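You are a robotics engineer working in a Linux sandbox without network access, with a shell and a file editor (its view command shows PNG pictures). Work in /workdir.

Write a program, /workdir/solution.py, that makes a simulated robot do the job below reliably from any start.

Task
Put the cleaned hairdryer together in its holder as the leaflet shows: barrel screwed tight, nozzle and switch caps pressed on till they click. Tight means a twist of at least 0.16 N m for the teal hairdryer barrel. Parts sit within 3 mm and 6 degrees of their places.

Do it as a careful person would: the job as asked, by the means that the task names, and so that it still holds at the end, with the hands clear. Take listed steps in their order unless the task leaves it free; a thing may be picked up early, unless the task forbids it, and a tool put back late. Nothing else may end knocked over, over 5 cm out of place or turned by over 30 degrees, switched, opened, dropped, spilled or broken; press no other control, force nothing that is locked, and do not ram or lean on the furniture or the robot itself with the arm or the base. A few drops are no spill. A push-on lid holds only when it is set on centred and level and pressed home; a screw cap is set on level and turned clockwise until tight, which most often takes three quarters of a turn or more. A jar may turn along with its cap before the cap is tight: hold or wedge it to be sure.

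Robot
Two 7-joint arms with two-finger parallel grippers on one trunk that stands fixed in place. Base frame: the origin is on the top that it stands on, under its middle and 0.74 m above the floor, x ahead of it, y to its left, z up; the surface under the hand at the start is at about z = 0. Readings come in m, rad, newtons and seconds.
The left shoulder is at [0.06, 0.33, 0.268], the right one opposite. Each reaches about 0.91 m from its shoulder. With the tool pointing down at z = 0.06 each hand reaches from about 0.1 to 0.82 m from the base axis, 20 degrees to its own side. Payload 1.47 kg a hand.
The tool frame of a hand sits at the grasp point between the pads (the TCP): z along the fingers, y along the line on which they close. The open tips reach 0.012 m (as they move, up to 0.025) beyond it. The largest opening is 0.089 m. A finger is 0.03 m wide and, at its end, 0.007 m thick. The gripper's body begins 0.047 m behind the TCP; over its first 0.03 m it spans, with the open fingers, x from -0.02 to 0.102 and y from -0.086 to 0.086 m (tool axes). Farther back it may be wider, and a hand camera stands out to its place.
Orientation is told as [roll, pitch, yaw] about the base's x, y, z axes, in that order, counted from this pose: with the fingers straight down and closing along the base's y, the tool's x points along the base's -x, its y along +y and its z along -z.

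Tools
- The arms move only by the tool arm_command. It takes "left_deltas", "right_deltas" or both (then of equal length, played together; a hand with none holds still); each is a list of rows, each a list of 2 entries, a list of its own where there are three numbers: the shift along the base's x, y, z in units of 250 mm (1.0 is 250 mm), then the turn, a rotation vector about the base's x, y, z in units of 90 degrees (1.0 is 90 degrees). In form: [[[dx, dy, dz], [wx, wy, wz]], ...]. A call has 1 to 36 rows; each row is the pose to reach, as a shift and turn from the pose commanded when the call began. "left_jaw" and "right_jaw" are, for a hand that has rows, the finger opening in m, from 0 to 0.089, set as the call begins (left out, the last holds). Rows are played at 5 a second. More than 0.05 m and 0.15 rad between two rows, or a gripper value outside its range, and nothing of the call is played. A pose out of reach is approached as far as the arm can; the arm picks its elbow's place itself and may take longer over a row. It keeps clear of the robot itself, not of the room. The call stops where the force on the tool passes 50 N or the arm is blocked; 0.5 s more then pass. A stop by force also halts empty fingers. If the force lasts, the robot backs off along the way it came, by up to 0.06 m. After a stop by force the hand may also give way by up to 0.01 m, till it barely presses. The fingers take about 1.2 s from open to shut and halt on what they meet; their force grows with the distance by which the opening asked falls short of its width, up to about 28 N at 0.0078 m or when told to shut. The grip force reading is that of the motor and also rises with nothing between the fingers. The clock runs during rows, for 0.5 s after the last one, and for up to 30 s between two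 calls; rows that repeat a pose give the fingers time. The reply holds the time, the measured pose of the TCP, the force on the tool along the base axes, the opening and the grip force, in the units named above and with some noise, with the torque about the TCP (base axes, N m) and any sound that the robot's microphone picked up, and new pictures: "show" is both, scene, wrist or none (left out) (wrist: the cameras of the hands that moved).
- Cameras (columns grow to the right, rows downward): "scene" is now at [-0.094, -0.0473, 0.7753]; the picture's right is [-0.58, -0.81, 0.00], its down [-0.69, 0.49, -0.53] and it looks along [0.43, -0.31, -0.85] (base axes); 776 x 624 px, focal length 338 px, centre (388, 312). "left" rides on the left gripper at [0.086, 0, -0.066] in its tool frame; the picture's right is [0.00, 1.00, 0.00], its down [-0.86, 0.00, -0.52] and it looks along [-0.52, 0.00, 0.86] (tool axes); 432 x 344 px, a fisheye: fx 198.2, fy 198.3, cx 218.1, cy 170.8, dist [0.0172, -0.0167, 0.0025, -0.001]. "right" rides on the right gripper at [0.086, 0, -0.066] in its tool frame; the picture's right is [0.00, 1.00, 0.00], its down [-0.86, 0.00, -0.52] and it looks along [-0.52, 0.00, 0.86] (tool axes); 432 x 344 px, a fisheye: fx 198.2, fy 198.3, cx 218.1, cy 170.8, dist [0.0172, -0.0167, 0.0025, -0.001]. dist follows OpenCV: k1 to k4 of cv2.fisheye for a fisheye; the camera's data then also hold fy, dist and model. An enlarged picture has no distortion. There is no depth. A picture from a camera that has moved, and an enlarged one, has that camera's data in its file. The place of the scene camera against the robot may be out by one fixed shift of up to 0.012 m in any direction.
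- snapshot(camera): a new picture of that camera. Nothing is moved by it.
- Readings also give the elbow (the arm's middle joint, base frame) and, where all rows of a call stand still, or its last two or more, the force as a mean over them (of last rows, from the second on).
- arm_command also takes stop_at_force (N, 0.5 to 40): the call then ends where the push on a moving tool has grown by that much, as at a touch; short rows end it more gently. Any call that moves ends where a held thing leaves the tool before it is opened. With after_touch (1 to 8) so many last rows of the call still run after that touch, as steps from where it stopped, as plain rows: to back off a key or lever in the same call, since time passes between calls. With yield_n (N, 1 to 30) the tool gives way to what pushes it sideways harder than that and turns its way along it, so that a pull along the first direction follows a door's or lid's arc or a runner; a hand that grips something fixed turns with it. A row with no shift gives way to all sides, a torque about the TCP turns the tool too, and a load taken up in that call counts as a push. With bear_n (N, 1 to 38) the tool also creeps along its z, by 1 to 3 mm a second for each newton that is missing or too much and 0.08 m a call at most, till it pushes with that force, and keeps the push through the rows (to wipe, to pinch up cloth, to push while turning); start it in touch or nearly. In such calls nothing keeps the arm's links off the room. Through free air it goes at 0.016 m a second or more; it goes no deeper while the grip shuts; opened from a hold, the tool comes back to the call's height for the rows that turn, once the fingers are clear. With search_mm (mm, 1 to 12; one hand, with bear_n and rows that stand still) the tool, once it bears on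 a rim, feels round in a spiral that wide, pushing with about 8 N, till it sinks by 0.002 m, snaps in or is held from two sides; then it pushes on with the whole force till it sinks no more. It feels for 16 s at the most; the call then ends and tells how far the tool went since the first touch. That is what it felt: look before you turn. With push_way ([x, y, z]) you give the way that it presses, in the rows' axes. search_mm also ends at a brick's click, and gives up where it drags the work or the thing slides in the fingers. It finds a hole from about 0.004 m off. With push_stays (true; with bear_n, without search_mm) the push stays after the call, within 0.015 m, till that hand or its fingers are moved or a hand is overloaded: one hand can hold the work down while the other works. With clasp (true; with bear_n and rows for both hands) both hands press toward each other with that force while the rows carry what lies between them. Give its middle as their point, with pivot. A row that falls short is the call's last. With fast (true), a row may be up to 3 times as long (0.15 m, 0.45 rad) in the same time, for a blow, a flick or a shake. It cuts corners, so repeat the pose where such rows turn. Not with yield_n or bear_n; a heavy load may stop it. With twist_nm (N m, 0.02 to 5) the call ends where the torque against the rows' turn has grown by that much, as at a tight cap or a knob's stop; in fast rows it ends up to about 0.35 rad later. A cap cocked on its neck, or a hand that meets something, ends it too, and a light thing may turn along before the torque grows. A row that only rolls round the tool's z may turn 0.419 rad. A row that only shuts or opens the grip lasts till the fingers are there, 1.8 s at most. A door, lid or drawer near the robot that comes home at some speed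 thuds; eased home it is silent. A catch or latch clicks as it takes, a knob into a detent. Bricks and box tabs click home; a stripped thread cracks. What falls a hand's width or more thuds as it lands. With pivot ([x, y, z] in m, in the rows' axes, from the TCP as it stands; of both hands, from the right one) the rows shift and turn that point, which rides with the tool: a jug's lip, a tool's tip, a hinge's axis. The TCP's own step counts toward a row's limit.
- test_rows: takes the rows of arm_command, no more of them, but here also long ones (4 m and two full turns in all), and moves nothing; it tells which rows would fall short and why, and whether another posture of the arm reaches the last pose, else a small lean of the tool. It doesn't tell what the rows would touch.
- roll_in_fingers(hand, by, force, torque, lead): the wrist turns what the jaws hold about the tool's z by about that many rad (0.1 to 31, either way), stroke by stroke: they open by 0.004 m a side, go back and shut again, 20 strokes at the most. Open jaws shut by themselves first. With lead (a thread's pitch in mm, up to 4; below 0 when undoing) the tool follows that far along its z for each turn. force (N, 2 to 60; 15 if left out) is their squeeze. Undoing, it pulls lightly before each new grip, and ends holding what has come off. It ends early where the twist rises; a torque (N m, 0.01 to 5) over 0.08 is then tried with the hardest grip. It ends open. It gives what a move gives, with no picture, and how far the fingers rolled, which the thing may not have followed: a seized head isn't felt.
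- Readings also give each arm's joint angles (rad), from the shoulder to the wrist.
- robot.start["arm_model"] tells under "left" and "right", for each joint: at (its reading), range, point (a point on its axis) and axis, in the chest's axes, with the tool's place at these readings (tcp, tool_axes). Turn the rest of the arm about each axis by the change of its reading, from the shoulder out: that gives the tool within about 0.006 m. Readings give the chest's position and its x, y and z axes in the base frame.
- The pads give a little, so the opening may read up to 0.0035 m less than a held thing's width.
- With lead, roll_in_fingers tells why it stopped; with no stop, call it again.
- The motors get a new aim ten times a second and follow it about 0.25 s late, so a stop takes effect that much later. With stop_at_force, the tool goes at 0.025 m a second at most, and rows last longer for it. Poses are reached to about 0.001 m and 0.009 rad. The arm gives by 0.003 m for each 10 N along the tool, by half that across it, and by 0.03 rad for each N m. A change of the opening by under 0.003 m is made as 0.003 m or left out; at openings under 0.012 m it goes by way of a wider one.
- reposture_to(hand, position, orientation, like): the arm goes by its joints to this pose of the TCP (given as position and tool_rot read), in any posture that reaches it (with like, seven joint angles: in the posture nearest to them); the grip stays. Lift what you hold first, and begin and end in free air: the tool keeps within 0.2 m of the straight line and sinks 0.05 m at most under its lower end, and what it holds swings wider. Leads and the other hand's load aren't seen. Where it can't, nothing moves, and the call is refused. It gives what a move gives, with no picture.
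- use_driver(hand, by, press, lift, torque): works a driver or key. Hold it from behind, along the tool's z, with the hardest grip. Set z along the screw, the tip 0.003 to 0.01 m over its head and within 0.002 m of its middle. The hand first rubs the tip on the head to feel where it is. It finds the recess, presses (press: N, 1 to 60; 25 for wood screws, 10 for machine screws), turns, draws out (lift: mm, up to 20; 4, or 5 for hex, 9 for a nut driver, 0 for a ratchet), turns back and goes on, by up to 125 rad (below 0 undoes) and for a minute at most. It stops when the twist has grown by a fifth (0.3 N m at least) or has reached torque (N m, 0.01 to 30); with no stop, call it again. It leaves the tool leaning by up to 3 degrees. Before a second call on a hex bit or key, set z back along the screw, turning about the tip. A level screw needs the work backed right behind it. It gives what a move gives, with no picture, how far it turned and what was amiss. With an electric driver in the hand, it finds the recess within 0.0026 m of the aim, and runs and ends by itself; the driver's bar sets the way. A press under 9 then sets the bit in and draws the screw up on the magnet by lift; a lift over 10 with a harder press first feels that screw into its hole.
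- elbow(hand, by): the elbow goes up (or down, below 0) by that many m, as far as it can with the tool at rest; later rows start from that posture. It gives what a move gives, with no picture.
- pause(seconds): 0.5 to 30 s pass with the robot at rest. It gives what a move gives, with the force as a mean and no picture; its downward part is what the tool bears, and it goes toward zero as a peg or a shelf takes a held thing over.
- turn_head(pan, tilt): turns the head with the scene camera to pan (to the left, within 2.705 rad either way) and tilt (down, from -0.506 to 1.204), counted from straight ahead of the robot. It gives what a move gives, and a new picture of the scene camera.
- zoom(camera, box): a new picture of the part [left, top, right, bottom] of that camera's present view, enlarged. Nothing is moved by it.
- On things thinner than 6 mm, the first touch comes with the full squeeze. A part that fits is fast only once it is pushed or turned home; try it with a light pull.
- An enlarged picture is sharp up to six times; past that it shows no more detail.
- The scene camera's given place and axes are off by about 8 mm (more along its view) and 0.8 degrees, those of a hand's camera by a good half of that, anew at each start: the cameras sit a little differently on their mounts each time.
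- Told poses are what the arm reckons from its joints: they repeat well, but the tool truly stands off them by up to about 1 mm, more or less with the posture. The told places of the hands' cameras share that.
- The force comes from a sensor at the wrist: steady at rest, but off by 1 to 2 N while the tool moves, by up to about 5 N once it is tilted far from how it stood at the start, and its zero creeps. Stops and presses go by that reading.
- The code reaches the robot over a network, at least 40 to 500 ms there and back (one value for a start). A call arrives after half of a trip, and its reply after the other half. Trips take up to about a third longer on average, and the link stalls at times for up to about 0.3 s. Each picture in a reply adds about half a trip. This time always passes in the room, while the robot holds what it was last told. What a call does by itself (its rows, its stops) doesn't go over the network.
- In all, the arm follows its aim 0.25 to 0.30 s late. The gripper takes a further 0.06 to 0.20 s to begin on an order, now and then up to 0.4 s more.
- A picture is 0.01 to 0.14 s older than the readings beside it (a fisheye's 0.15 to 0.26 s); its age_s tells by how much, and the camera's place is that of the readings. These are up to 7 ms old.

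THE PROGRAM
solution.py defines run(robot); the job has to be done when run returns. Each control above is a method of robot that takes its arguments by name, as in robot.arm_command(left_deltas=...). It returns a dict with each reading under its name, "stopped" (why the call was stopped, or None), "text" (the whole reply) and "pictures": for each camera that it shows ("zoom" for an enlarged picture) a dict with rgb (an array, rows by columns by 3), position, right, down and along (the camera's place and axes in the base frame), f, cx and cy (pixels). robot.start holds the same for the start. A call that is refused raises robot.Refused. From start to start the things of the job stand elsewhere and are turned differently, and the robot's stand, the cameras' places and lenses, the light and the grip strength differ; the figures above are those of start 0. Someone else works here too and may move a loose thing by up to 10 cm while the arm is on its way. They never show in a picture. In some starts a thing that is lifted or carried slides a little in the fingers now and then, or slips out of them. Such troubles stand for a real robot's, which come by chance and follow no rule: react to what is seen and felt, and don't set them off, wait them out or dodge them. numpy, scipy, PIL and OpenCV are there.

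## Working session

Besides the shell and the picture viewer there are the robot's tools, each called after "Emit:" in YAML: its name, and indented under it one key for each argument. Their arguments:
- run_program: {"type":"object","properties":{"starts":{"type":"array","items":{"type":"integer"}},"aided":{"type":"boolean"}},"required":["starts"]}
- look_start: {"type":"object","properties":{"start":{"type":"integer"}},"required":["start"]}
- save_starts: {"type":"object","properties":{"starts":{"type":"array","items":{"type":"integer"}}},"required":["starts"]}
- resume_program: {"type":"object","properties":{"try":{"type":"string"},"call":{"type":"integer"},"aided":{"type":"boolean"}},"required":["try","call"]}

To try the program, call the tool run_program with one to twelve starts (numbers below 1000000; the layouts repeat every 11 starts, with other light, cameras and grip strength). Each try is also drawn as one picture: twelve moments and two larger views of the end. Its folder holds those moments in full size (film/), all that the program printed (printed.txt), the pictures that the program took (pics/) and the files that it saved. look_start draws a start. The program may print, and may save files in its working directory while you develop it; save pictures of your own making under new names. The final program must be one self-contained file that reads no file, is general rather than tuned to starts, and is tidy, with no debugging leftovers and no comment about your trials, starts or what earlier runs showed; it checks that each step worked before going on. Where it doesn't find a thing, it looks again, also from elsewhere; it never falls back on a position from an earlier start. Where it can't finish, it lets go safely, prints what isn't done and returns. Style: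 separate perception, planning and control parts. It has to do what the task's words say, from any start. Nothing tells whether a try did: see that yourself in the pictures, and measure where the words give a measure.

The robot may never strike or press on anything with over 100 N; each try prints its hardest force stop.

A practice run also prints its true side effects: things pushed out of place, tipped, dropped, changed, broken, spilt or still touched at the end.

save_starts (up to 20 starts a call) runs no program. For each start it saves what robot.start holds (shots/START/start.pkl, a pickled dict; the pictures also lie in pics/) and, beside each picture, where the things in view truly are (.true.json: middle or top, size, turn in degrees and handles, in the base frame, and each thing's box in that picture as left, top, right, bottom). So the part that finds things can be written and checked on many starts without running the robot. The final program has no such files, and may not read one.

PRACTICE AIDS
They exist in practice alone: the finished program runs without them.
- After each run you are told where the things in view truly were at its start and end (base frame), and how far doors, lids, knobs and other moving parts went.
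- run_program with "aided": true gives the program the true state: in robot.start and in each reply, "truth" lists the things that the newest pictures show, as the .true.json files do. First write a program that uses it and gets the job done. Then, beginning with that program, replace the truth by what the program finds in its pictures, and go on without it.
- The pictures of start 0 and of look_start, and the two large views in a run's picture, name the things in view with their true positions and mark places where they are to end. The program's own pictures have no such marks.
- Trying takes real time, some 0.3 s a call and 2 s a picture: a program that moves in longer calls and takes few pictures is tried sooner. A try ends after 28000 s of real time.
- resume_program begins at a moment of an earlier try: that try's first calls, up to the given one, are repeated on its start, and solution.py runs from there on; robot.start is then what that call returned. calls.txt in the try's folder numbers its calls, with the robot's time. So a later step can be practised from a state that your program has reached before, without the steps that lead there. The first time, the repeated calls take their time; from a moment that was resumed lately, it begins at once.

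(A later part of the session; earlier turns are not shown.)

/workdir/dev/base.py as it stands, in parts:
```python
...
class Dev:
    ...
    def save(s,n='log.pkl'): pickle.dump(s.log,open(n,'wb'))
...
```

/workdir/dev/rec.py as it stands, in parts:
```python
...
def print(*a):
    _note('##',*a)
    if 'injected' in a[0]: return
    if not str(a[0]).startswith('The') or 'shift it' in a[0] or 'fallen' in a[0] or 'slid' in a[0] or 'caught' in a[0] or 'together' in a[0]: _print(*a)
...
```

View /workdir/runs/038_start201/film.png

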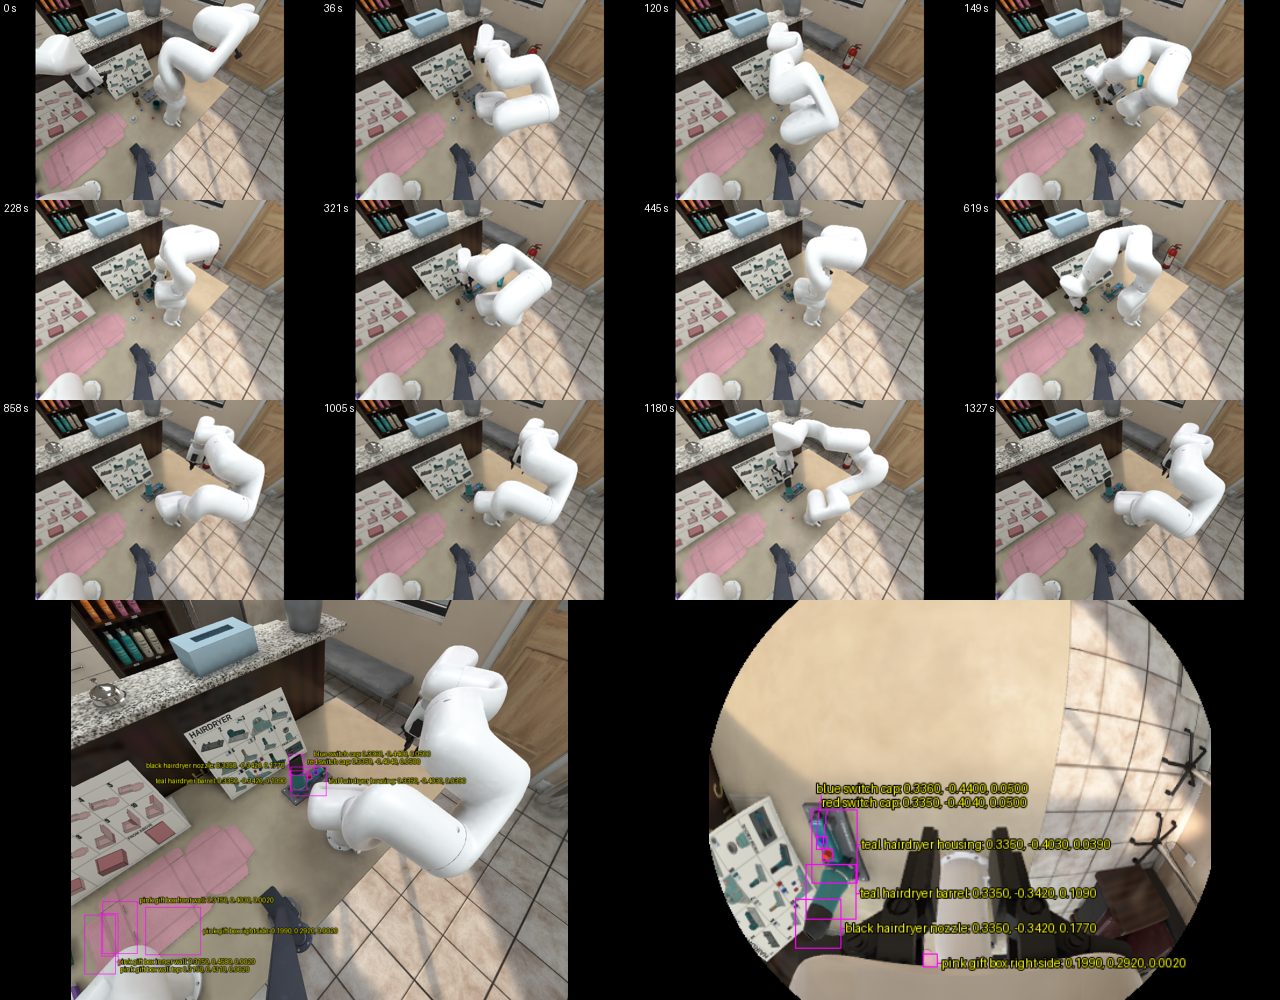

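Emit:
run_program:
  starts: [206,207,208,209,210,211]

```text
start 206: the program ran to its end; ended at 1375 s after 707 calls; force stops 0; side effects: none; picture: runs/039_start206/film.png
truly, at the start (base frame, m): teal hairdryer housing middle [0.365, -0.074, 0.027], turned 169.0 degrees; white lint filter middle [0.432, -0.288, 0.011], turned -9.0 degrees; hairdryer fan motor middle [0.219, -0.043, 0.033], turned -88.0 degrees; copper heater coil middle [0.45, 0.046, 0.034], turned -176.0 degrees; beige mica sleeve middle [0.326, -0.46, 0.046], turned -130.0 degrees; steel front grille middle [0.43, -0.188, 0.008], turned -10.0 degrees; teal hairdryer barrel middle [0.35, -0.546, 0.028], turned 82.0 degrees; black hairdryer nozzle middle [0.175, -0.523, 0.031], turned 136.0 degrees; red switch cap middle [0.198, -0.201, 0.007], turned -117.0 degrees; blue switch cap middle [0.138, -0.243, 0.007], turned 86.0 degrees; pink gift box lid flap middle [0.315, 0.073, 0.002], turned to 0.0 degrees (shut 90.0, open 0.0); leaflet middle [0.591, -0.274, 0.133], turned -91.0 degrees; desk bell middle [0.7, 0.1, 0.428], turned 90.0 degrees; empty tissue box middle [0.71, -0.25, 0.441], turned 94.0 degrees; snake plant middle [0.7, -0.62, 0.575], turned 90.0 degrees; pink gift box left lid wing middle [0.421, 0.171, 0.002], turned to 0.0 degrees (shut 90.0, open 0.0)
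truly, at the end (base frame, m): teal hairdryer housing middle [0.336, -0.301, 0.039], turned -90.0 degrees; white lint filter middle [0.336, -0.24, 0.026], turned -32.0 degrees; hairdryer fan motor middle [0.336, -0.239, 0.053], turned -125.0 degrees; copper heater coil middle [0.335, -0.239, 0.106], turned 163.0 degrees; beige mica sleeve middle [0.335, -0.239, 0.095], turned -25.0 degrees; steel front grille middle [0.337, -0.239, 0.162], turned -7.0 degrees; teal hairdryer barrel middle [0.336, -0.24, 0.109], turned -2.0 degrees; black hairdryer nozzle middle [0.336, -0.24, 0.177], turned -90.0 degrees; red switch cap middle [0.336, -0.302, 0.05], turned 168.0 degrees; blue switch cap middle [0.336, -0.338, 0.05], turned 40.0 degrees; pink gift box right front ear middle [0.199, 0.504, 0.002], turned to -0.0 degrees (shut 90.0, open 0.0); pink gift box inner wall middle [0.315, 0.558, 0.002], turned to -0.0 degrees (shut 90.0, open 0.0); pink gift box wall top middle [0.315, 0.531, 0.002], turned to -0.0 degrees (shut 90.0, open 0.0); pink gift box front wall middle [0.315, 0.503, 0.002], turned to -0.0 degrees (shut 90.0, open 0.0); pink gift box right side middle [0.199, 0.392, 0.002], turned to 0.0 degrees (shut 90.0, open 0.0); pink gift box middle [0.315, 0.392, 0.002], turned -180.0 degrees
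truly, parts that move: pink gift box lid flap turns from 90 (shut) to 0 (open) degrees: 0 at the start, 0 to 0 on the way, 0 at the end; pink gift box left lid wing turns from 90 (shut) to 0 (open) degrees: 0 at the start, 0 to 0 on the way, 0 at the end; pink gift box right front ear turns from 90 (shut) to 0 (open) degrees: -0 at the start, -0 to -0 on the way, -0 at the end; pink gift box inner wall turns from 90 (shut) to 0 (open) degrees: -0 at the start, -0 to -0 on the way, -0 at the end; pink gift box wall top turns from 90 (shut) to 0 (open) degrees: -0 at the start, -0 to -0 on the way, -0 at the end; pink gift box front wall turns from 90 (shut) to 0 (open) degrees: -0 at the start, -0 to -0 on the way, -0 at the end; pink gift box right side turns from 90 (shut) to 0 (open) degrees: 0 at the start, 0 to 0 on the way, 0 at the end; pink gift box right lid wing turns from 90 (shut) to 0 (open) degrees: 0 at the start, 0 to 0 on the way, 0 at the end
Setback: the part has slipped out of the fingers.
The housing has caught 18.1 mm too high.
The housing is in its place.
The filter is in its place.
The motor is in its place.
The coil is in its place.
The sleeve has caught 38.7 mm too high.
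The sleeve is in its place.
Setback: the barrel is not where it was.
The barrel is tight at 0.28 N m.
The barrel is in its place.
The grille is in its place.
The nozzle has slid by 0.4 mm and 4 degrees in the fingers.
Setback: the nozzle no longer sits well in the fingers.
The nozzle has clicked home.
The nozzle is in its place.
The red cap has clicked home.
The red cap is in its place.
The blue cap has clicked home.
The blue cap is in its place.
The hairdryer is put together.

start 207: the program ran to its end; ended at 908 s after 472 calls; force stops 0; side effects: none; picture: runs/039_start207/film.png
truly, at the start (base frame, m): teal hairdryer housing middle [0.183, -0.619, 0.027], turned -85.0 degrees; white lint filter middle [0.137, -0.431, 0.011], turned 72.0 degrees; hairdryer fan motor middle [0.203, -0.24, 0.033], turned 45.0 degrees; copper heater coil middle [0.379, -0.282, 0.034], turned 129.0 degrees; beige mica sleeve middle [0.029, -0.565, 0.046], turned 37.0 degrees; steel front grille middle [0.245, -0.33, 0.008], turned -133.0 degrees; teal hairdryer barrel middle [0.218, -0.793, 0.028], turned 147.0 degrees; black hairdryer nozzle middle [0.368, -0.73, 0.031], turned 97.0 degrees; red switch cap middle [0.081, -0.157, 0.007], turned 118.0 degrees; blue switch cap middle [0.394, -0.45, 0.007], turned 89.0 degrees; desk bell middle [0.65, -0.1, 0.428], turned 90.0 degrees; leaflet middle [0.542, 0.19, 0.133], turned -90.0 degrees; pink gift box left lid wing middle [0.371, -0.029, 0.002], turned to 0.0 degrees (shut 90.0, open 0.0); pink gift box left back ear middle [0.381, 0.081, 0.002], turned to 0.0 degrees (shut 90.0, open 0.0); pink gift box lid middle [0.265, -0.026, 0.002], turned to 0.0 degrees (shut 90.0, open 0.0); pink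 gift box back wall middle [0.265, 0.08, 0.002], turned to -0.0 degrees (shut 90.0, open 0.0)
truly, at the end (base frame, m): teal hairdryer housing middle [0.286, -0.501, 0.039], turned -90.0 degrees; white lint filter middle [0.287, -0.439, 0.026], turned 102.0 degrees; hairdryer fan motor middle [0.287, -0.44, 0.053], turned -15.0 degrees; copper heater coil middle [0.286, -0.44, 0.106], turned 90.0 degrees; steel front grille middle [0.286, -0.441, 0.162], turned -177.0 degrees; teal hairdryer barrel middle [0.286, -0.44, 0.109], turned 95.0 degrees; black hairdryer nozzle middle [0.286, -0.44, 0.177], turned 91.0 degrees; red switch cap middle [0.286, -0.502, 0.05], turned 28.0 degrees; blue switch cap middle [0.286, -0.538, 0.05], turned 135.0 degrees; pink gift box inner wall middle [0.265, 0.358, 0.002], turned to -0.0 degrees (shut 90.0, open 0.0); pink gift box wall top middle [0.265, 0.331, 0.002], turned to -0.0 degrees (shut 90.0, open 0.0); pink gift box right front ear middle [0.149, 0.304, 0.002], turned to -0.0 degrees (shut 90.0, open 0.0)
truly, parts that move: pink gift box left lid wing turns from 90 (shut) to 0 (open) degrees: 0 at the start, 0 to 0 on the way, 0 at the end; pink gift box left back ear turns from 90 (shut) to 0 (open) degrees: 0 at the start, 0 to 0 on the way, 0 at the end; pink gift box lid turns from 90 (shut) to 0 (open) degrees: 0 at the start, 0 to 0 on the way, 0 at the end; pink gift box back wall turns from 90 (shut) to 0 (open) degrees: -0 at the start, -0 to -0 on the way, -0 at the end; pink gift box inner wall turns from 90 (shut) to 0 (open) degrees: -0 at the start, -0 to -0 on the way, -0 at the end; pink gift box wall top turns from 90 (shut) to 0 (open) degrees: -0 at the start, -0 to -0 on the way, -0 at the end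; pink gift box right front ear turns from 90 (shut) to 0 (open) degrees: -0 at the start, -0 to -0 on the way, -0 at the end; pink gift box lid flap turns from 90 (shut) to 0 (open) degrees: 0 at the start, 0 to 0 on the way, 0 at the end
The housing is in its place.
The filter is in its place.
The motor is in its place.
The coil is in its place.
The sleeve is in its place.
The barrel is tight at 0.28 N m.
The barrel is in its place.
The grille is in its place.
The nozzle has clicked home.
The nozzle is in its place.
The red cap has clicked home.
The red cap is in its place.
The blue cap has clicked home.
The blue cap is in its place.
The hairdryer is put together.

start 208: the program ran to its end; ended at 1155 s after 472 calls; force stops 0; side effects: none; picture: runs/039_start208/film.png
truly, at the start (base frame, m): teal hairdryer housing middle [0.224, -0.232, 0.027], turned -80.0 degrees; white lint filter middle [0.406, 0.014, 0.011], turned -175.0 degrees; hairdryer fan motor middle [0.171, -0.013, 0.033], turned -169.0 degrees; copper heater coil middle [0.432, -0.296, 0.034], turned -178.0 degrees; beige mica sleeve middle [0.389, -0.089, 0.046], turned 168.0 degrees; steel front grille middle [0.357, -0.408, 0.008], turned -48.0 degrees; teal hairdryer barrel middle [0.398, -0.53, 0.028], turned -39.0 degrees; black hairdryer nozzle middle [0.207, -0.528, 0.031], turned -77.0 degrees; red switch cap middle [0.127, -0.244, 0.007], turned -15.0 degrees; blue switch cap middle [0.262, -0.445, 0.007], turned -172.0 degrees; leaflet middle [0.592, -0.22, 0.133], turned -90.0 degrees; empty tissue box middle [0.71, -0.2, 0.441], turned 94.0 degrees; snake plant middle [0.7, -0.57, 0.575], turned 90.0 degrees; pink gift box lid flap middle [0.315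, 0.123, 0.002], turned to 0.0 degrees (shut 90.0, open 0.0); pink gift box left lid wing middle [0.421, 0.221, 0.002], turned to 0.0 degrees (shut 90.0, open 0.0)
truly, at the end (base frame, m): teal hairdryer housing middle [0.336, -0.251, 0.039], turned -90.0 degrees; white lint filter middle [0.337, -0.19, 0.026], turned 156.0 degrees; hairdryer fan motor middle [0.336, -0.191, 0.053], turned 146.0 degrees; copper heater coil middle [0.336, -0.19, 0.106], turned -144.0 degrees; beige mica sleeve middle [0.337, -0.19, 0.095], turned 165.0 degrees; steel front grille middle [0.337, -0.19, 0.162], turned 56.0 degrees; teal hairdryer barrel middle [0.336, -0.19, 0.109], turned 144.0 degrees; black hairdryer nozzle middle [0.336, -0.19, 0.177], turned -90.0 degrees; red switch cap middle [0.336, -0.252, 0.05], turned -75.0 degrees; blue switch cap middle [0.336, -0.288, 0.05], turned -127.0 degrees; pink gift box right side middle [0.199, 0.442, 0.002], turned to 0.0 degrees (shut 90.0, open 0.0); pink gift box wall top middle [0.315, 0.581, 0.002], turned to -0.0 degrees (shut 90.0, open 0.0); pink gift box inner wall middle [0.315, 0.608, 0.002], turned to -0.0 degrees (shut 90.0, open 0.0); pink gift box front wall middle [0.315, 0.553, 0.002], turned to -0.0 degrees (shut 90.0, open 0.0); pink gift box middle [0.315, 0.442, 0.002], turned -180.0 degrees; pink gift box right back ear middle [0.199, 0.331, 0.002], turned to 0.0 degrees (shut 90.0, open 0.0)
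truly, parts that move: pink gift box lid flap turns from 90 (shut) to 0 (open) degrees: 0 at the start, 0 to 0 on the way, 0 at the end; pink gift box left lid wing turns from 90 (shut) to 0 (open) degrees: 0 at the start, 0 to 0 on the way, 0 at the end; pink gift box right side turns from 90 (shut) to 0 (open) degrees: 0 at the start, 0 to 0 on the way, 0 at the end; pink gift box wall top turns from 90 (shut) to 0 (open) degrees: -0 at the start, -0 to -0 on the way, -0 at the end; pink gift box inner wall turns from 90 (shut) to 0 (open) degrees: -0 at the start, -0 to -0 on the way, -0 at the end; pink gift box front wall turns from 90 (shut) to 0 (open) degrees: -0 at the start, -0 to -0 on the way, -0 at the end; pink gift box right back ear turns from 90 (shut) to 0 (open) degrees: 0 at the start, 0 to 0 on the way, 0 at the end; pink gift box right lid wing turns from 90 (shut) to 0 (open) degrees: 0 at the start, 0 to 0 on the way, 0 at the end
The housing is in its place.
The filter is in its place.
The motor is in its place.
The coil is in its place.
The sleeve is in its place.
The barrel has slid by 4.3 mm and 7 degrees in the fingers.
Setback: the barrel has shifted.
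The barrel has caught 5.9 mm too high.
The barrel has slid by 6.4 mm and 2 degrees in the fingers.
The barrel has caught 9.8 mm too high.
The barrel has caught 6.2 mm too high.
The barrel has slid by 6.5 mm and 1 degrees in the fingers.
The barrel is tight at 0.28 N m.
The barrel is in its place.
The grille is in its place.
The nozzle has clicked home.
The nozzle is in its place.
The red cap has clicked home.
The red cap is in its place.
The blue cap has clicked home.
The blue cap is in its place.
The hairdryer is put together.

start 209: the program ran to its end; ended at 1137 s after 621 calls; force stops 0; side effects: none; picture: runs/039_start209/film.png
truly, at the start (base frame, m): teal hairdryer housing middle [0.176, -0.325, 0.027], turned -98.0 degrees; white lint filter middle [0.18, -0.168, 0.011], turned 49.0 degrees; hairdryer fan motor middle [0.345, -0.118, 0.033], turned -163.0 degrees; copper heater coil middle [0.453, -0.355, 0.034], turned -171.0 degrees; beige mica sleeve middle [0.411, -0.547, 0.046], turned -21.0 degrees; steel front grille middle [0.427, -0.431, 0.008], turned 95.0 degrees; teal hairdryer barrel middle [0.274, -0.56, 0.028], turned -47.0 degrees; black hairdryer nozzle middle [0.142, -0.588, 0.031], turned 167.0 degrees; red switch cap middle [0.255, -0.193, 0.007], turned 127.0 degrees; blue switch cap middle [0.084, -0.427, 0.007], turned 148.0 degrees; pink gift box lid flap middle [0.315, 0.023, 0.002], turned to 0.0 degrees (shut 90.0, open 0.0); leaflet middle [0.592, -0.32, 0.133], turned -90.0 degrees; desk bell middle [0.7, 0.05, 0.428], turned 90.0 degrees; pink gift box left lid wing middle [0.421, 0.121, 0.002], turned to 0.0 degrees (shut 90.0, open 0.0); desk bell button middle [0.7, 0.05, 0.463], slid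 to -0.0 (shut 0.0, open 0.006); pink gift box lid middle [0.315, 0.124, 0.002], turned to 0.0 degrees (shut 90.0, open 0.0)
truly, at the end (base frame, m): teal hairdryer housing middle [0.336, -0.351, 0.039], turned -90.0 degrees; white lint filter middle [0.336, -0.29, 0.026], turned 10.0 degrees; hairdryer fan motor middle [0.336, -0.291, 0.053], turned -174.0 degrees; copper heater coil middle [0.336, -0.291, 0.106], turned -90.0 degrees; beige mica sleeve middle [0.336, -0.291, 0.095], turned 25.0 degrees; steel front grille middle [0.337, -0.29, 0.162], turned 153.0 degrees; teal hairdryer barrel middle [0.336, -0.29, 0.109], turned -25.0 degrees; black hairdryer nozzle middle [0.336, -0.29, 0.177], turned -90.0 degrees; red switch cap middle [0.336, -0.352, 0.05], turned 68.0 degrees; blue switch cap middle [0.336, -0.388, 0.05], turned -152.0 degrees; pink gift box inner wall middle [0.315, 0.508, 0.002], turned to -0.0 degrees (shut 90.0, open 0.0); pink gift box wall top middle [0.315, 0.481, 0.002], turned to -0.0 degrees (shut 90.0, open 0.0); pink gift box front wall middle [0.315, 0.453, 0.002], turned to -0.0 degrees (shut 90.0, open 0.0); pink gift box right side middle [0.199, 0.342, 0.002], turned to 0.0 degrees (shut 90.0, open 0.0); pink gift box middle [0.315, 0.342, 0.002], turned -180.0 degrees; pink gift box left front ear middle [0.431, 0.454, 0.002], turned to -0.0 degrees (shut 90.0, open 0.0)
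truly, parts that move: pink gift box lid flap turns from 90 (shut) to 0 (open) degrees: 0 at the start, 0 to 0 on the way, 0 at the end; pink gift box left lid wing turns from 90 (shut) to 0 (open) degrees: 0 at the start, 0 to 0 on the way, 0 at the end; desk bell button slides from 0 (shut) to 6 (open) mm: -0 at the start, -0 to -0 on the way, -0 at the end; pink gift box lid turns from 90 (shut) to 0 (open) degrees: 0 at the start, 0 to 0 on the way, 0 at the end; pink gift box right front ear turns from 90 (shut) to 0 (open) degrees: -0 at the start, -0 to -0 on the way, -0 at the end; pink gift box inner wall turns from 90 (shut) to 0 (open) degrees: -0 at the start, -0 to -0 on the way, -0 at the end; pink gift box wall top turns from 90 (shut) to 0 (open) degrees: -0 at the start, -0 to -0 on the way, -0 at the end; pink gift box front wall turns from 90 (shut) to 0 (open) degrees: -0 at the start, -0 to -0 on the way, -0 at the end
The housing is in its place.
The filter has slid by 2.4 mm and 1 degrees in the fingers.
The filter is in its place.
The motor has caught 4.5 mm too high.
The motor has slid by 3.9 mm and 0 degrees in the fingers.
The motor is in its place.
The coil is in its place.
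The sleeve is in its place.
Setback: the part has slipped out of the fingers.
The barrel is tight at 0.28 N m.
The barrel is in its place.
Setback: the grille is not where it was.
Setback: the part has slipped out of the fingers.
The grille is in its place.
The nozzle has clicked home.
The nozzle is in its place.
The red cap has clicked home.
The red cap is in its place.
The blue cap has clicked home.
The blue cap is in its place.
The hairdryer is put together.

start 210: the program ran to its end; ended at 928 s after 487 calls; force stops 0; side effects: none; picture: runs/039_start210/film.png
truly, at the start (base frame, m): teal hairdryer housing middle [0.184, -0.118, 0.027], turned 84.0 degrees; white lint filter middle [0.183, 0.034, 0.011], turned 46.0 degrees; hairdryer fan motor middle [0.09, 0.05, 0.033], turned -105.0 degrees; copper heater coil middle [0.428, 0.091, 0.034], turned -71.0 degrees; beige mica sleeve middle [0.442, -0.237, 0.046], turned -10.0 degrees; steel front grille middle [0.442, -0.04, 0.008], turned 113.0 degrees; teal hairdryer barrel middle [0.36, -0.339, 0.028], turned 168.0 degrees; black hairdryer nozzle middle [0.242, -0.401, 0.031], turned -59.0 degrees; red switch cap middle [0.274, 0.1, 0.007], turned -94.0 degrees; blue switch cap middle [0.321, 0.15, 0.007], turned 134.0 degrees; leaflet middle [0.586, -0.097, 0.133], turned -90.0 degrees; empty tissue box middle [0.71, -0.1, 0.441], turned 94.0 degrees; desk bell middle [0.7, 0.25, 0.428], turned 90.0 degrees; pink gift box lid flap middle [0.315, 0.223, 0.002], turned to 0.0 degrees (shut 90.0, open 0.0); snake plant middle [0.7, -0.47, 0.575], turned 90.0 degrees; pink gift box left lid wing middle [0.421, 0.321, 0.002], turned to 0.0 degrees (shut 90.0, open 0.0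)
truly, at the end (base frame, m): teal hairdryer housing middle [0.336, -0.151, 0.039], turned -90.0 degrees; white lint filter middle [0.336, -0.089, 0.026], turned 17.0 degrees; copper heater coil middle [0.336, -0.089, 0.106], turned -90.0 degrees; beige mica sleeve middle [0.336, -0.089, 0.095], turned 34.0 degrees; steel front grille middle [0.337, -0.089, 0.162], turned 9.0 degrees; teal hairdryer barrel middle [0.336, -0.09, 0.109], turned -4.0 degrees; black hairdryer nozzle middle [0.336, -0.09, 0.178], turned -91.0 degrees; red switch cap middle [0.336, -0.152, 0.05], turned -155.0 degrees; blue switch cap middle [0.336, -0.188, 0.05], turned 178.0 degrees; pink gift box right side middle [0.199, 0.542, 0.002], turned to 0.0 degrees (shut 90.0, open 0.0); pink gift box right front ear middle [0.199, 0.654, 0.002], turned to -0.0 degrees (shut 90.0, open 0.0); pink gift box middle [0.315, 0.542, 0.002], turned -180.0 degrees; pink gift box right back ear middle [0.199, 0.431, 0.002], turned to 0.0 degrees (shut 90.0, open 0.0); pink gift box front wall middle [0.315, 0.653, 0.002], turned to -0.0 degrees (shut 90.0, open 0.0); pink gift box wall top middle [0.315, 0.681, 0.002], turned to -0.0 degrees (shut 90.0, open 0.0); pink gift box inner wall middle [0.315, 0.708, 0.002], turned to -0.0 degrees (shut 90.0, open 0.0)
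truly, parts that move: pink gift box lid flap turns from 90 (shut) to 0 (open) degrees: 0 at the start, 0 to 0 on the way, 0 at the end; pink gift box left lid wing turns from 90 (shut) to 0 (open) degrees: 0 at the start, 0 to 0 on the way, 0 at the end; pink gift box right side turns from 90 (shut) to 0 (open) degrees: 0 at the start, 0 to 0 on the way, 0 at the end; pink gift box right back ear turns from 90 (shut) to 0 (open) degrees: 0 at the start, 0 to 0 on the way, 0 at the end; pink gift box front wall turns from 90 (shut) to 0 (open) degrees: -0 at the start, -0 to -0 on the way, -0 at the end; pink gift box wall top turns from 90 (shut) to 0 (open) degrees: -0 at the start, -0 to -0 on the way, -0 at the end; pink gift box inner wall turns from 90 (shut) to 0 (open) degrees: -0 at the start, -0 to -0 on the way, -0 at the end; pink gift box right front ear turns from 90 (shut) to 0 (open) degrees: -0 at the start, -0 to -0 on the way, -0 at the end
The housing is in its place.
The filter is in its place.
The motor is in its place.
The coil is in its place.
The sleeve is in its place.
The barrel is tight at 0.28 N m.
The barrel is in its place.
The grille is in its place.
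The nozzle has clicked home.
The nozzle is in its place.
The red cap has clicked home.
The red cap is in its place.
The blue cap has clicked home.
The blue cap is in its place.
The hairdryer is put together.

start 211: the program ran to its end; ended at 901 s after 467 calls; force stops 0; side effects: none; picture: runs/039_start211/film.png
truly, at the start (base frame, m): teal hairdryer housing middle [0.138, -0.192, 0.027], turned 156.0 degrees; white lint filter middle [0.416, -0.086, 0.011], turned 64.0 degrees; hairdryer fan motor middle [0.201, -0.063, 0.033], turned -71.0 degrees; copper heater coil middle [0.43, 0.015, 0.034], turned -116.0 degrees; beige mica sleeve middle [0.377, -0.494, 0.046], turned 55.0 degrees; steel front grille middle [0.428, -0.354, 0.008], turned -32.0 degrees; teal hairdryer barrel middle [0.29, -0.461, 0.053], turned -103.0 degrees; black hairdryer nozzle middle [0.224, -0.35, 0.031], turned 174.0 degrees; red switch cap middle [0.16, 0.061, 0.007], turned 63.0 degrees; blue switch cap middle [0.278, -0.043, 0.007], turned -51.0 degrees; empty tissue box middle [0.71, -0.2, 0.441], turned 94.0 degrees; leaflet middle [0.592, -0.22, 0.133], turned -90.0 degrees; desk bell middle [0.7, 0.15, 0.428], turned 90.0 degrees; pink gift box lid flap middle [0.315, 0.123, 0.002], turned to 0.0 degrees (shut 90.0, open 0.0)
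truly, at the end (base frame, m): teal hairdryer housing middle [0.336, -0.251, 0.039], turned -90.0 degrees; white lint filter middle [0.337, -0.19, 0.026], turned 34.0 degrees; hairdryer fan motor middle [0.337, -0.19, 0.053], turned -102.0 degrees; copper heater coil middle [0.337, -0.191, 0.106], turned -150.0 degrees; beige mica sleeve middle [0.337, -0.191, 0.095], turned 115.0 degrees; steel front grille middle [0.337, -0.19, 0.162], turned 45.0 degrees; teal hairdryer barrel middle [0.336, -0.19, 0.109], turned 97.0 degrees; black hairdryer nozzle middle [0.336, -0.19, 0.177], turned -89.0 degrees; red switch cap middle [0.336, -0.252, 0.05], turned 47.0 degrees; blue switch cap middle [0.336, -0.288, 0.05], turned -156.0 degrees; pink gift box right front ear middle [0.199, 0.554, 0.002], turned to -0.0 degrees (shut 90.0, open 0.0); pink gift box right side middle [0.199, 0.442, 0.002], turned to 0.0 degrees (shut 90.0, open 0.0); pink gift box wall top middle [0.315, 0.581, 0.002], turned to -0.0 degrees (shut 90.0, open 0.0); pink gift box inner wall middle [0.315, 0.608, 0.002], turned to -0.0 degrees (shut 90.0, open 0.0); pink gift box front wall middle [0.315, 0.553, 0.002], turned to -0.0 degrees (shut 90.0, open 0.0); pink gift box middle [0.315, 0.442, 0.002], turned -180.0 degrees
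truly, parts that move: pink gift box lid flap turns from 90 (shut) to 0 (open) degrees: 0 at the start, 0 to 0 on the way, 0 at the end; pink gift box right front ear turns from 90 (shut) to 0 (open) degrees: -0 at the start, -0 to -0 on the way, -0 at the end; pink gift box right side turns from 90 (shut) to 0 (open) degrees: 0 at the start, 0 to 0 on the way, 0 at the end; pink gift box wall top turns from 90 (shut) to 0 (open) degrees: -0 at the start, -0 to -0 on the way, -0 at the end; pink gift box inner wall turns from 90 (shut) to 0 (open) degrees: -0 at the start, -0 to -0 on the way, -0 at the end; pink gift box front wall turns from 90 (shut) to 0 (open) degrees: -0 at the start, -0 to -0 on the way, -0 at the end; pink gift box right lid wing turns from 90 (shut) to 0 (open) degrees: 0 at the start, 0 to 0 on the way, 0 at the end; pink gift box lid turns from 90 (shut) to 0 (open) degrees: 0 at the start, 0 to 0 on the way, 0 at the end
Setback: the housing is not where it was.
The housing is in its place.
The filter is in its place.
The motor is in its place.
The coil is in its place.
The sleeve is in its place.
The barrel is tight at 0.28 N m.
The barrel is in its place.
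The grille is in its place.
The nozzle has clicked home.
The nozzle is in its place.
The red cap has clicked home.
The red cap is in its place.
The blue cap has clicked home.
The blue cap is in its place.
The hairdryer is put together.
```

```bash
cd /workdir; cmp solution.py dev/final_b.py && for d in runs/038_* runs/039_*; do cmp -s solution.py $d/solution.py && echo "$d same program; slips: $(grep -c 'slipped out' $d/printed.txt); $(grep -o 'tight at [0-9.]* N m' $d/printed.txt); clicks $(grep -c 'clicked home' $d/printed.txt); $(tail -1 $d/printed.txt)"; done; ls runs/039_start207/pics | wc -l; ls runs/039_start207/pics | head -8; ls runs/039_start207/film
```

```text
runs/038_start200 same program; slips: 0; tight at 0.28 N m; clicks 3; The hairdryer is put together.
runs/038_start201 same program; slips: 3; tight at 0.29 N m; clicks 3; The hairdryer is put together.
runs/038_start202 same program; slips: 1; tight at 0.27 N m; clicks 3; The hairdryer is put together.
runs/038_start203 same program; slips: 0; tight at 0.27 N m; clicks 3; The hairdryer is put together.
runs/038_start204 same program; slips: 0; tight at 0.27 N m; clicks 3; The hairdryer is put together.
runs/038_start205 same program; slips: 0; tight at 0.28 N m; clicks 3; The hairdryer is put together.
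runs/039_start206 same program; slips: 1; tight at 0.28 N m; clicks 3; The hairdryer is put together.
runs/039_start207 same program; slips: 0; tight at 0.28 N m; clicks 3; The hairdryer is put together.
runs/039_start208 same program; slips: 0; tight at 0.28 N m; clicks 3; The hairdryer is put together.
runs/039_start209 same program; slips: 2; tight at 0.28 N m; clicks 3; The hairdryer is put together.
runs/039_start210 same program; slips: 0; tight at 0.28 N m; clicks 3; The hairdryer is put together.
runs/039_start211 same program; slips: 0; tight at 0.28 N m; clicks 3; The hairdryer is put together.
252
000_left.json
000_left.png
000_right.json
000_right.png
000_scene.json
000_scene.png
006_zoom.json
006_zoom.png
00_0s.png
01_23s.png
02_77s.png
03_134s.png
04_173s.png
05_220s.png
06_292s.png
07_366s.png
08_460s.png
09_575s.png
10_756s.png
11_908s.png
```

```bash
cd /workdir && cat > dev/sheet_run.py <<'E'
import sys,glob,os
from PIL import Image,ImageDraw
run,a,b,out=sys.argv[1],int(sys.argv[2]),int(sys.argv[3]),sys.argv[4]
fs=sorted((int(os.path.basename(f).split('_')[0]),f) for f in glob.glob(f'runs/{run}/pics/*.png'))
fs=[(n,f) for n,f in fs if a<=n<=b]
S=230;C=7
im=Image.new('RGB',(C*S,-(-len(fs)//C)*S))
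for i,(n,f) in enumerate(fs):
    t=Image.open(f).convert('RGB');t.thumbnail((S,S));ImageDraw.Draw(t).text((3,3),str(n),fill=(255,255,0))
    im.paste(t,(i%C*S,i//C*S))
im.save(out);print(len(fs))
E
python3 dev/sheet_run.py 039_start207 170 330 dev/v207.png 2>&1 | tail -2 | cut -c1-200; python3 dev/sheet_run.py 039_start210 100 240 dev/v210.png 2>&1 | tail -2 | cut -c1-200
```

```text
35
32
```

View /workdir/dev/v207.png

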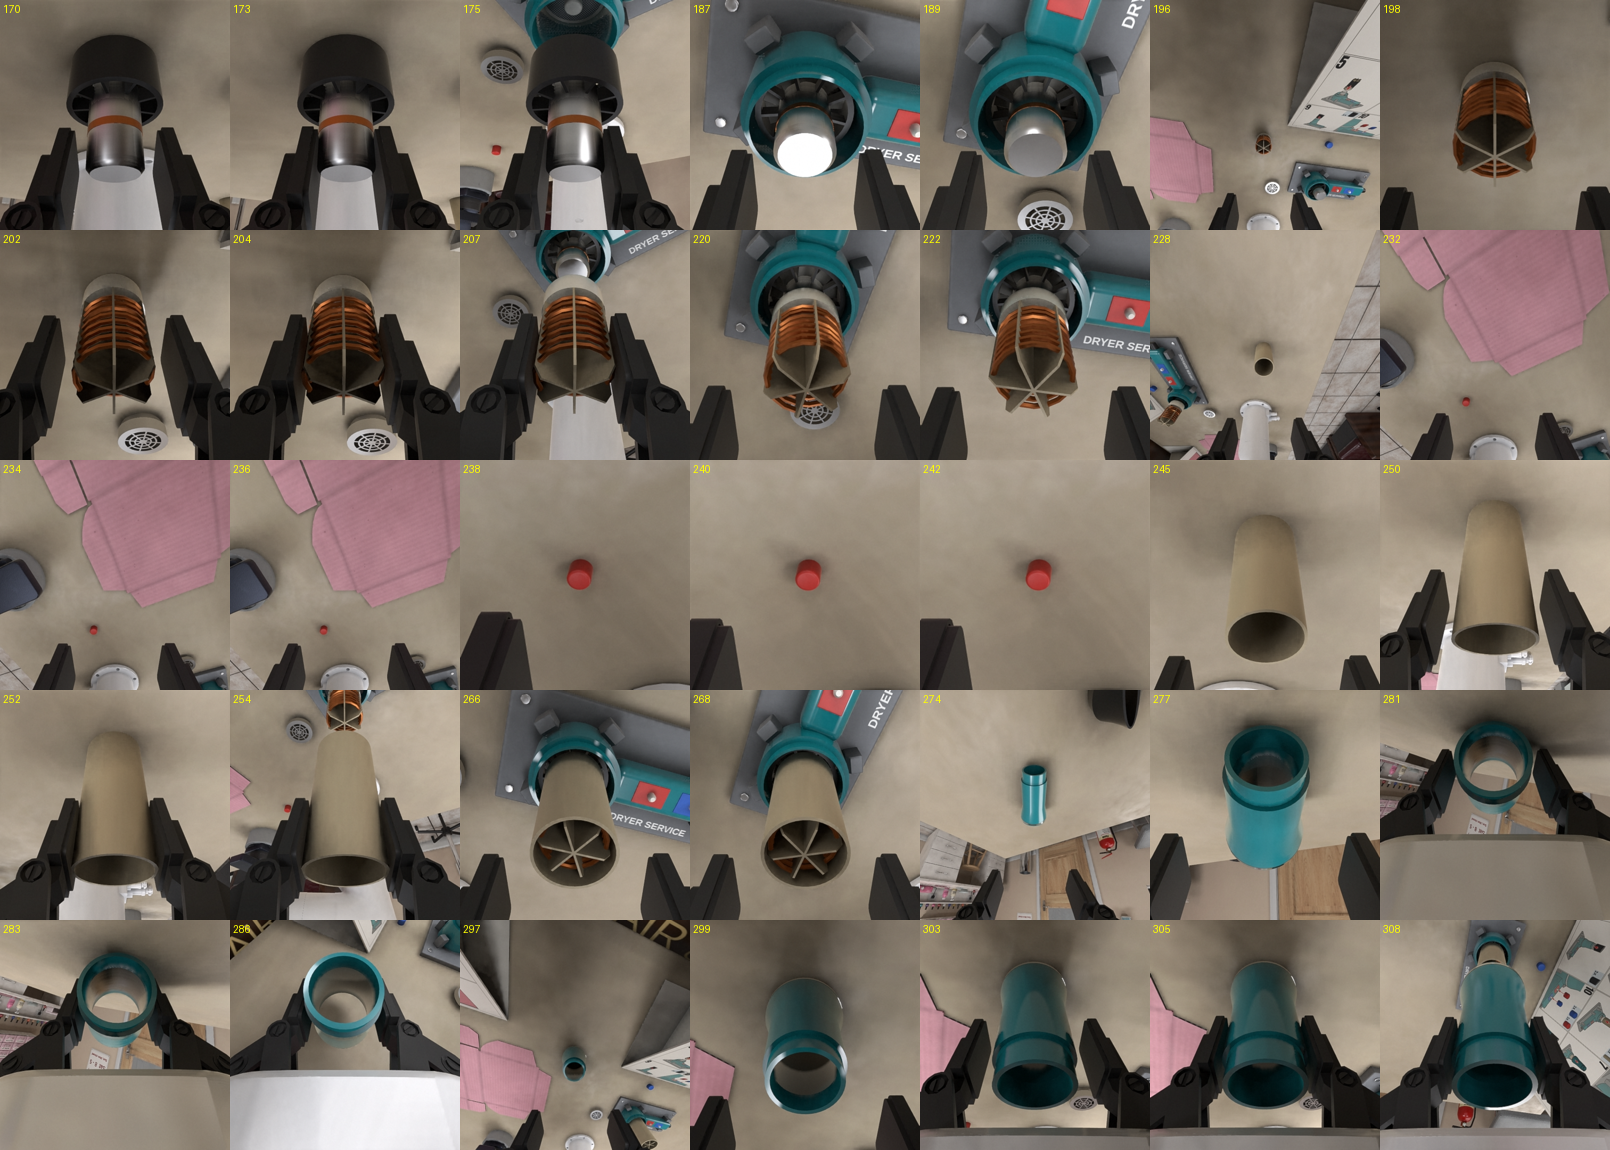

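View /workdir/dev/v210.png

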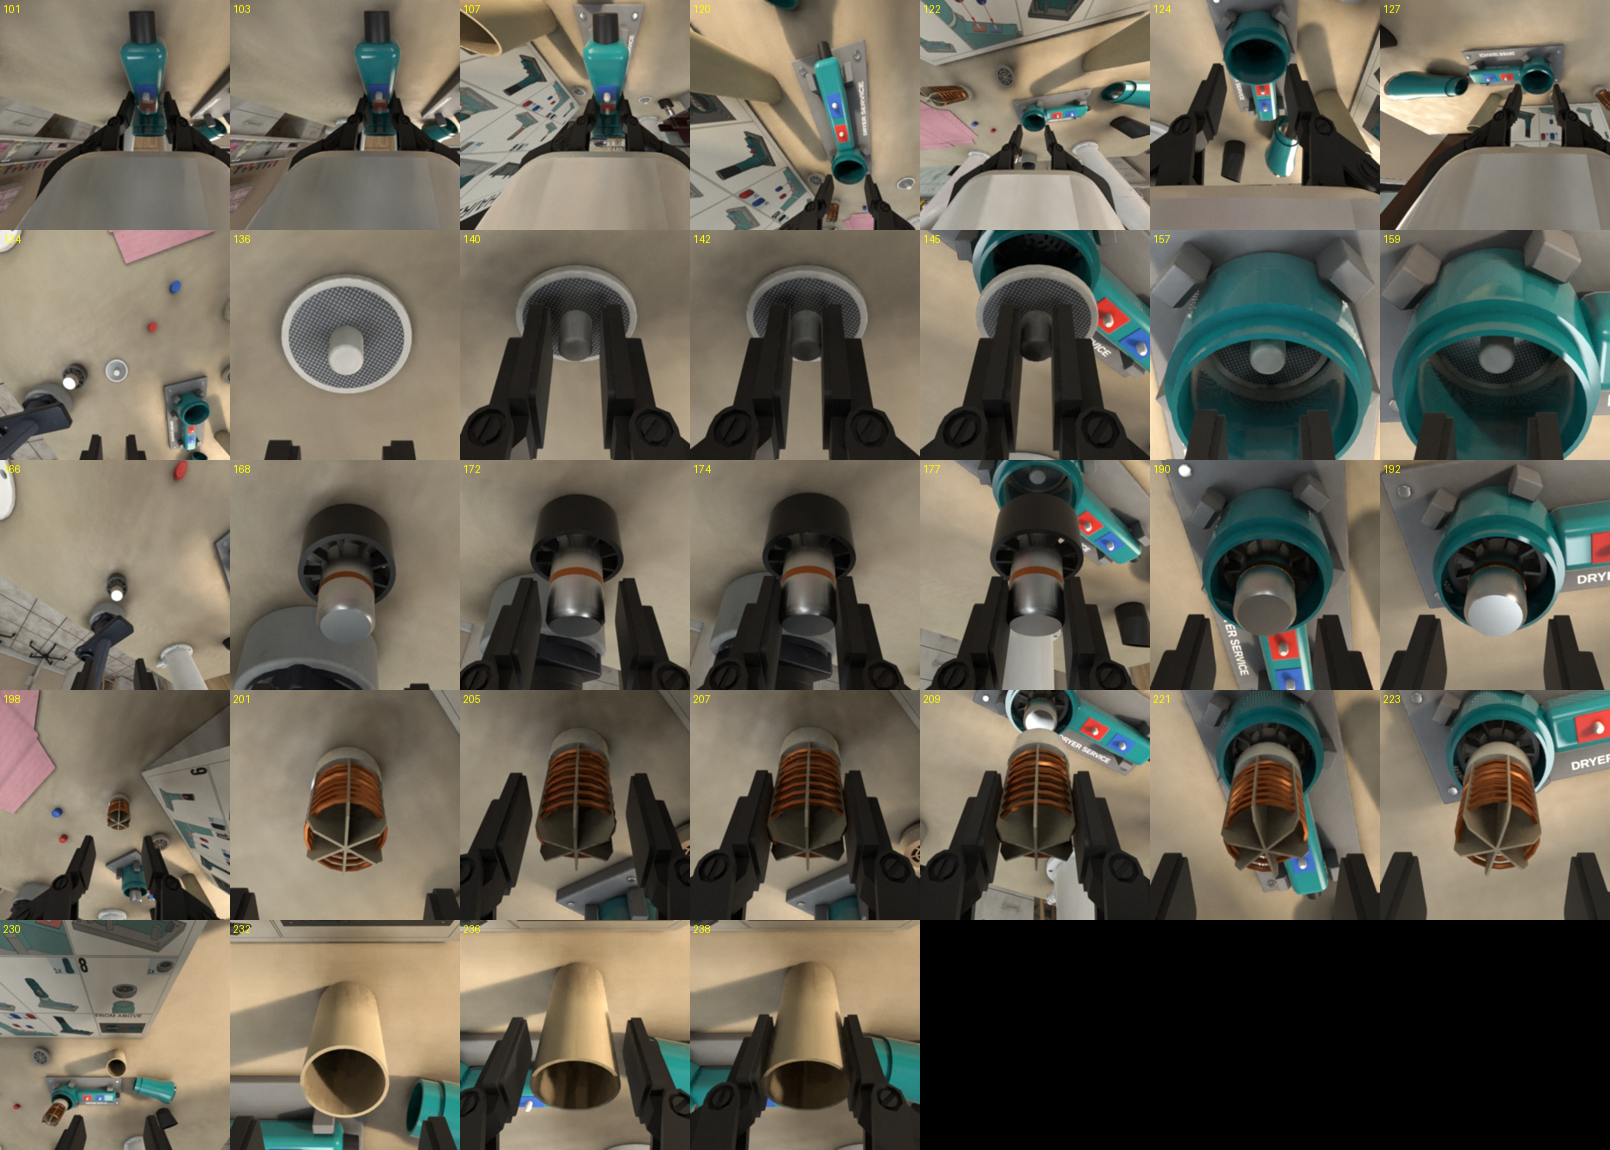

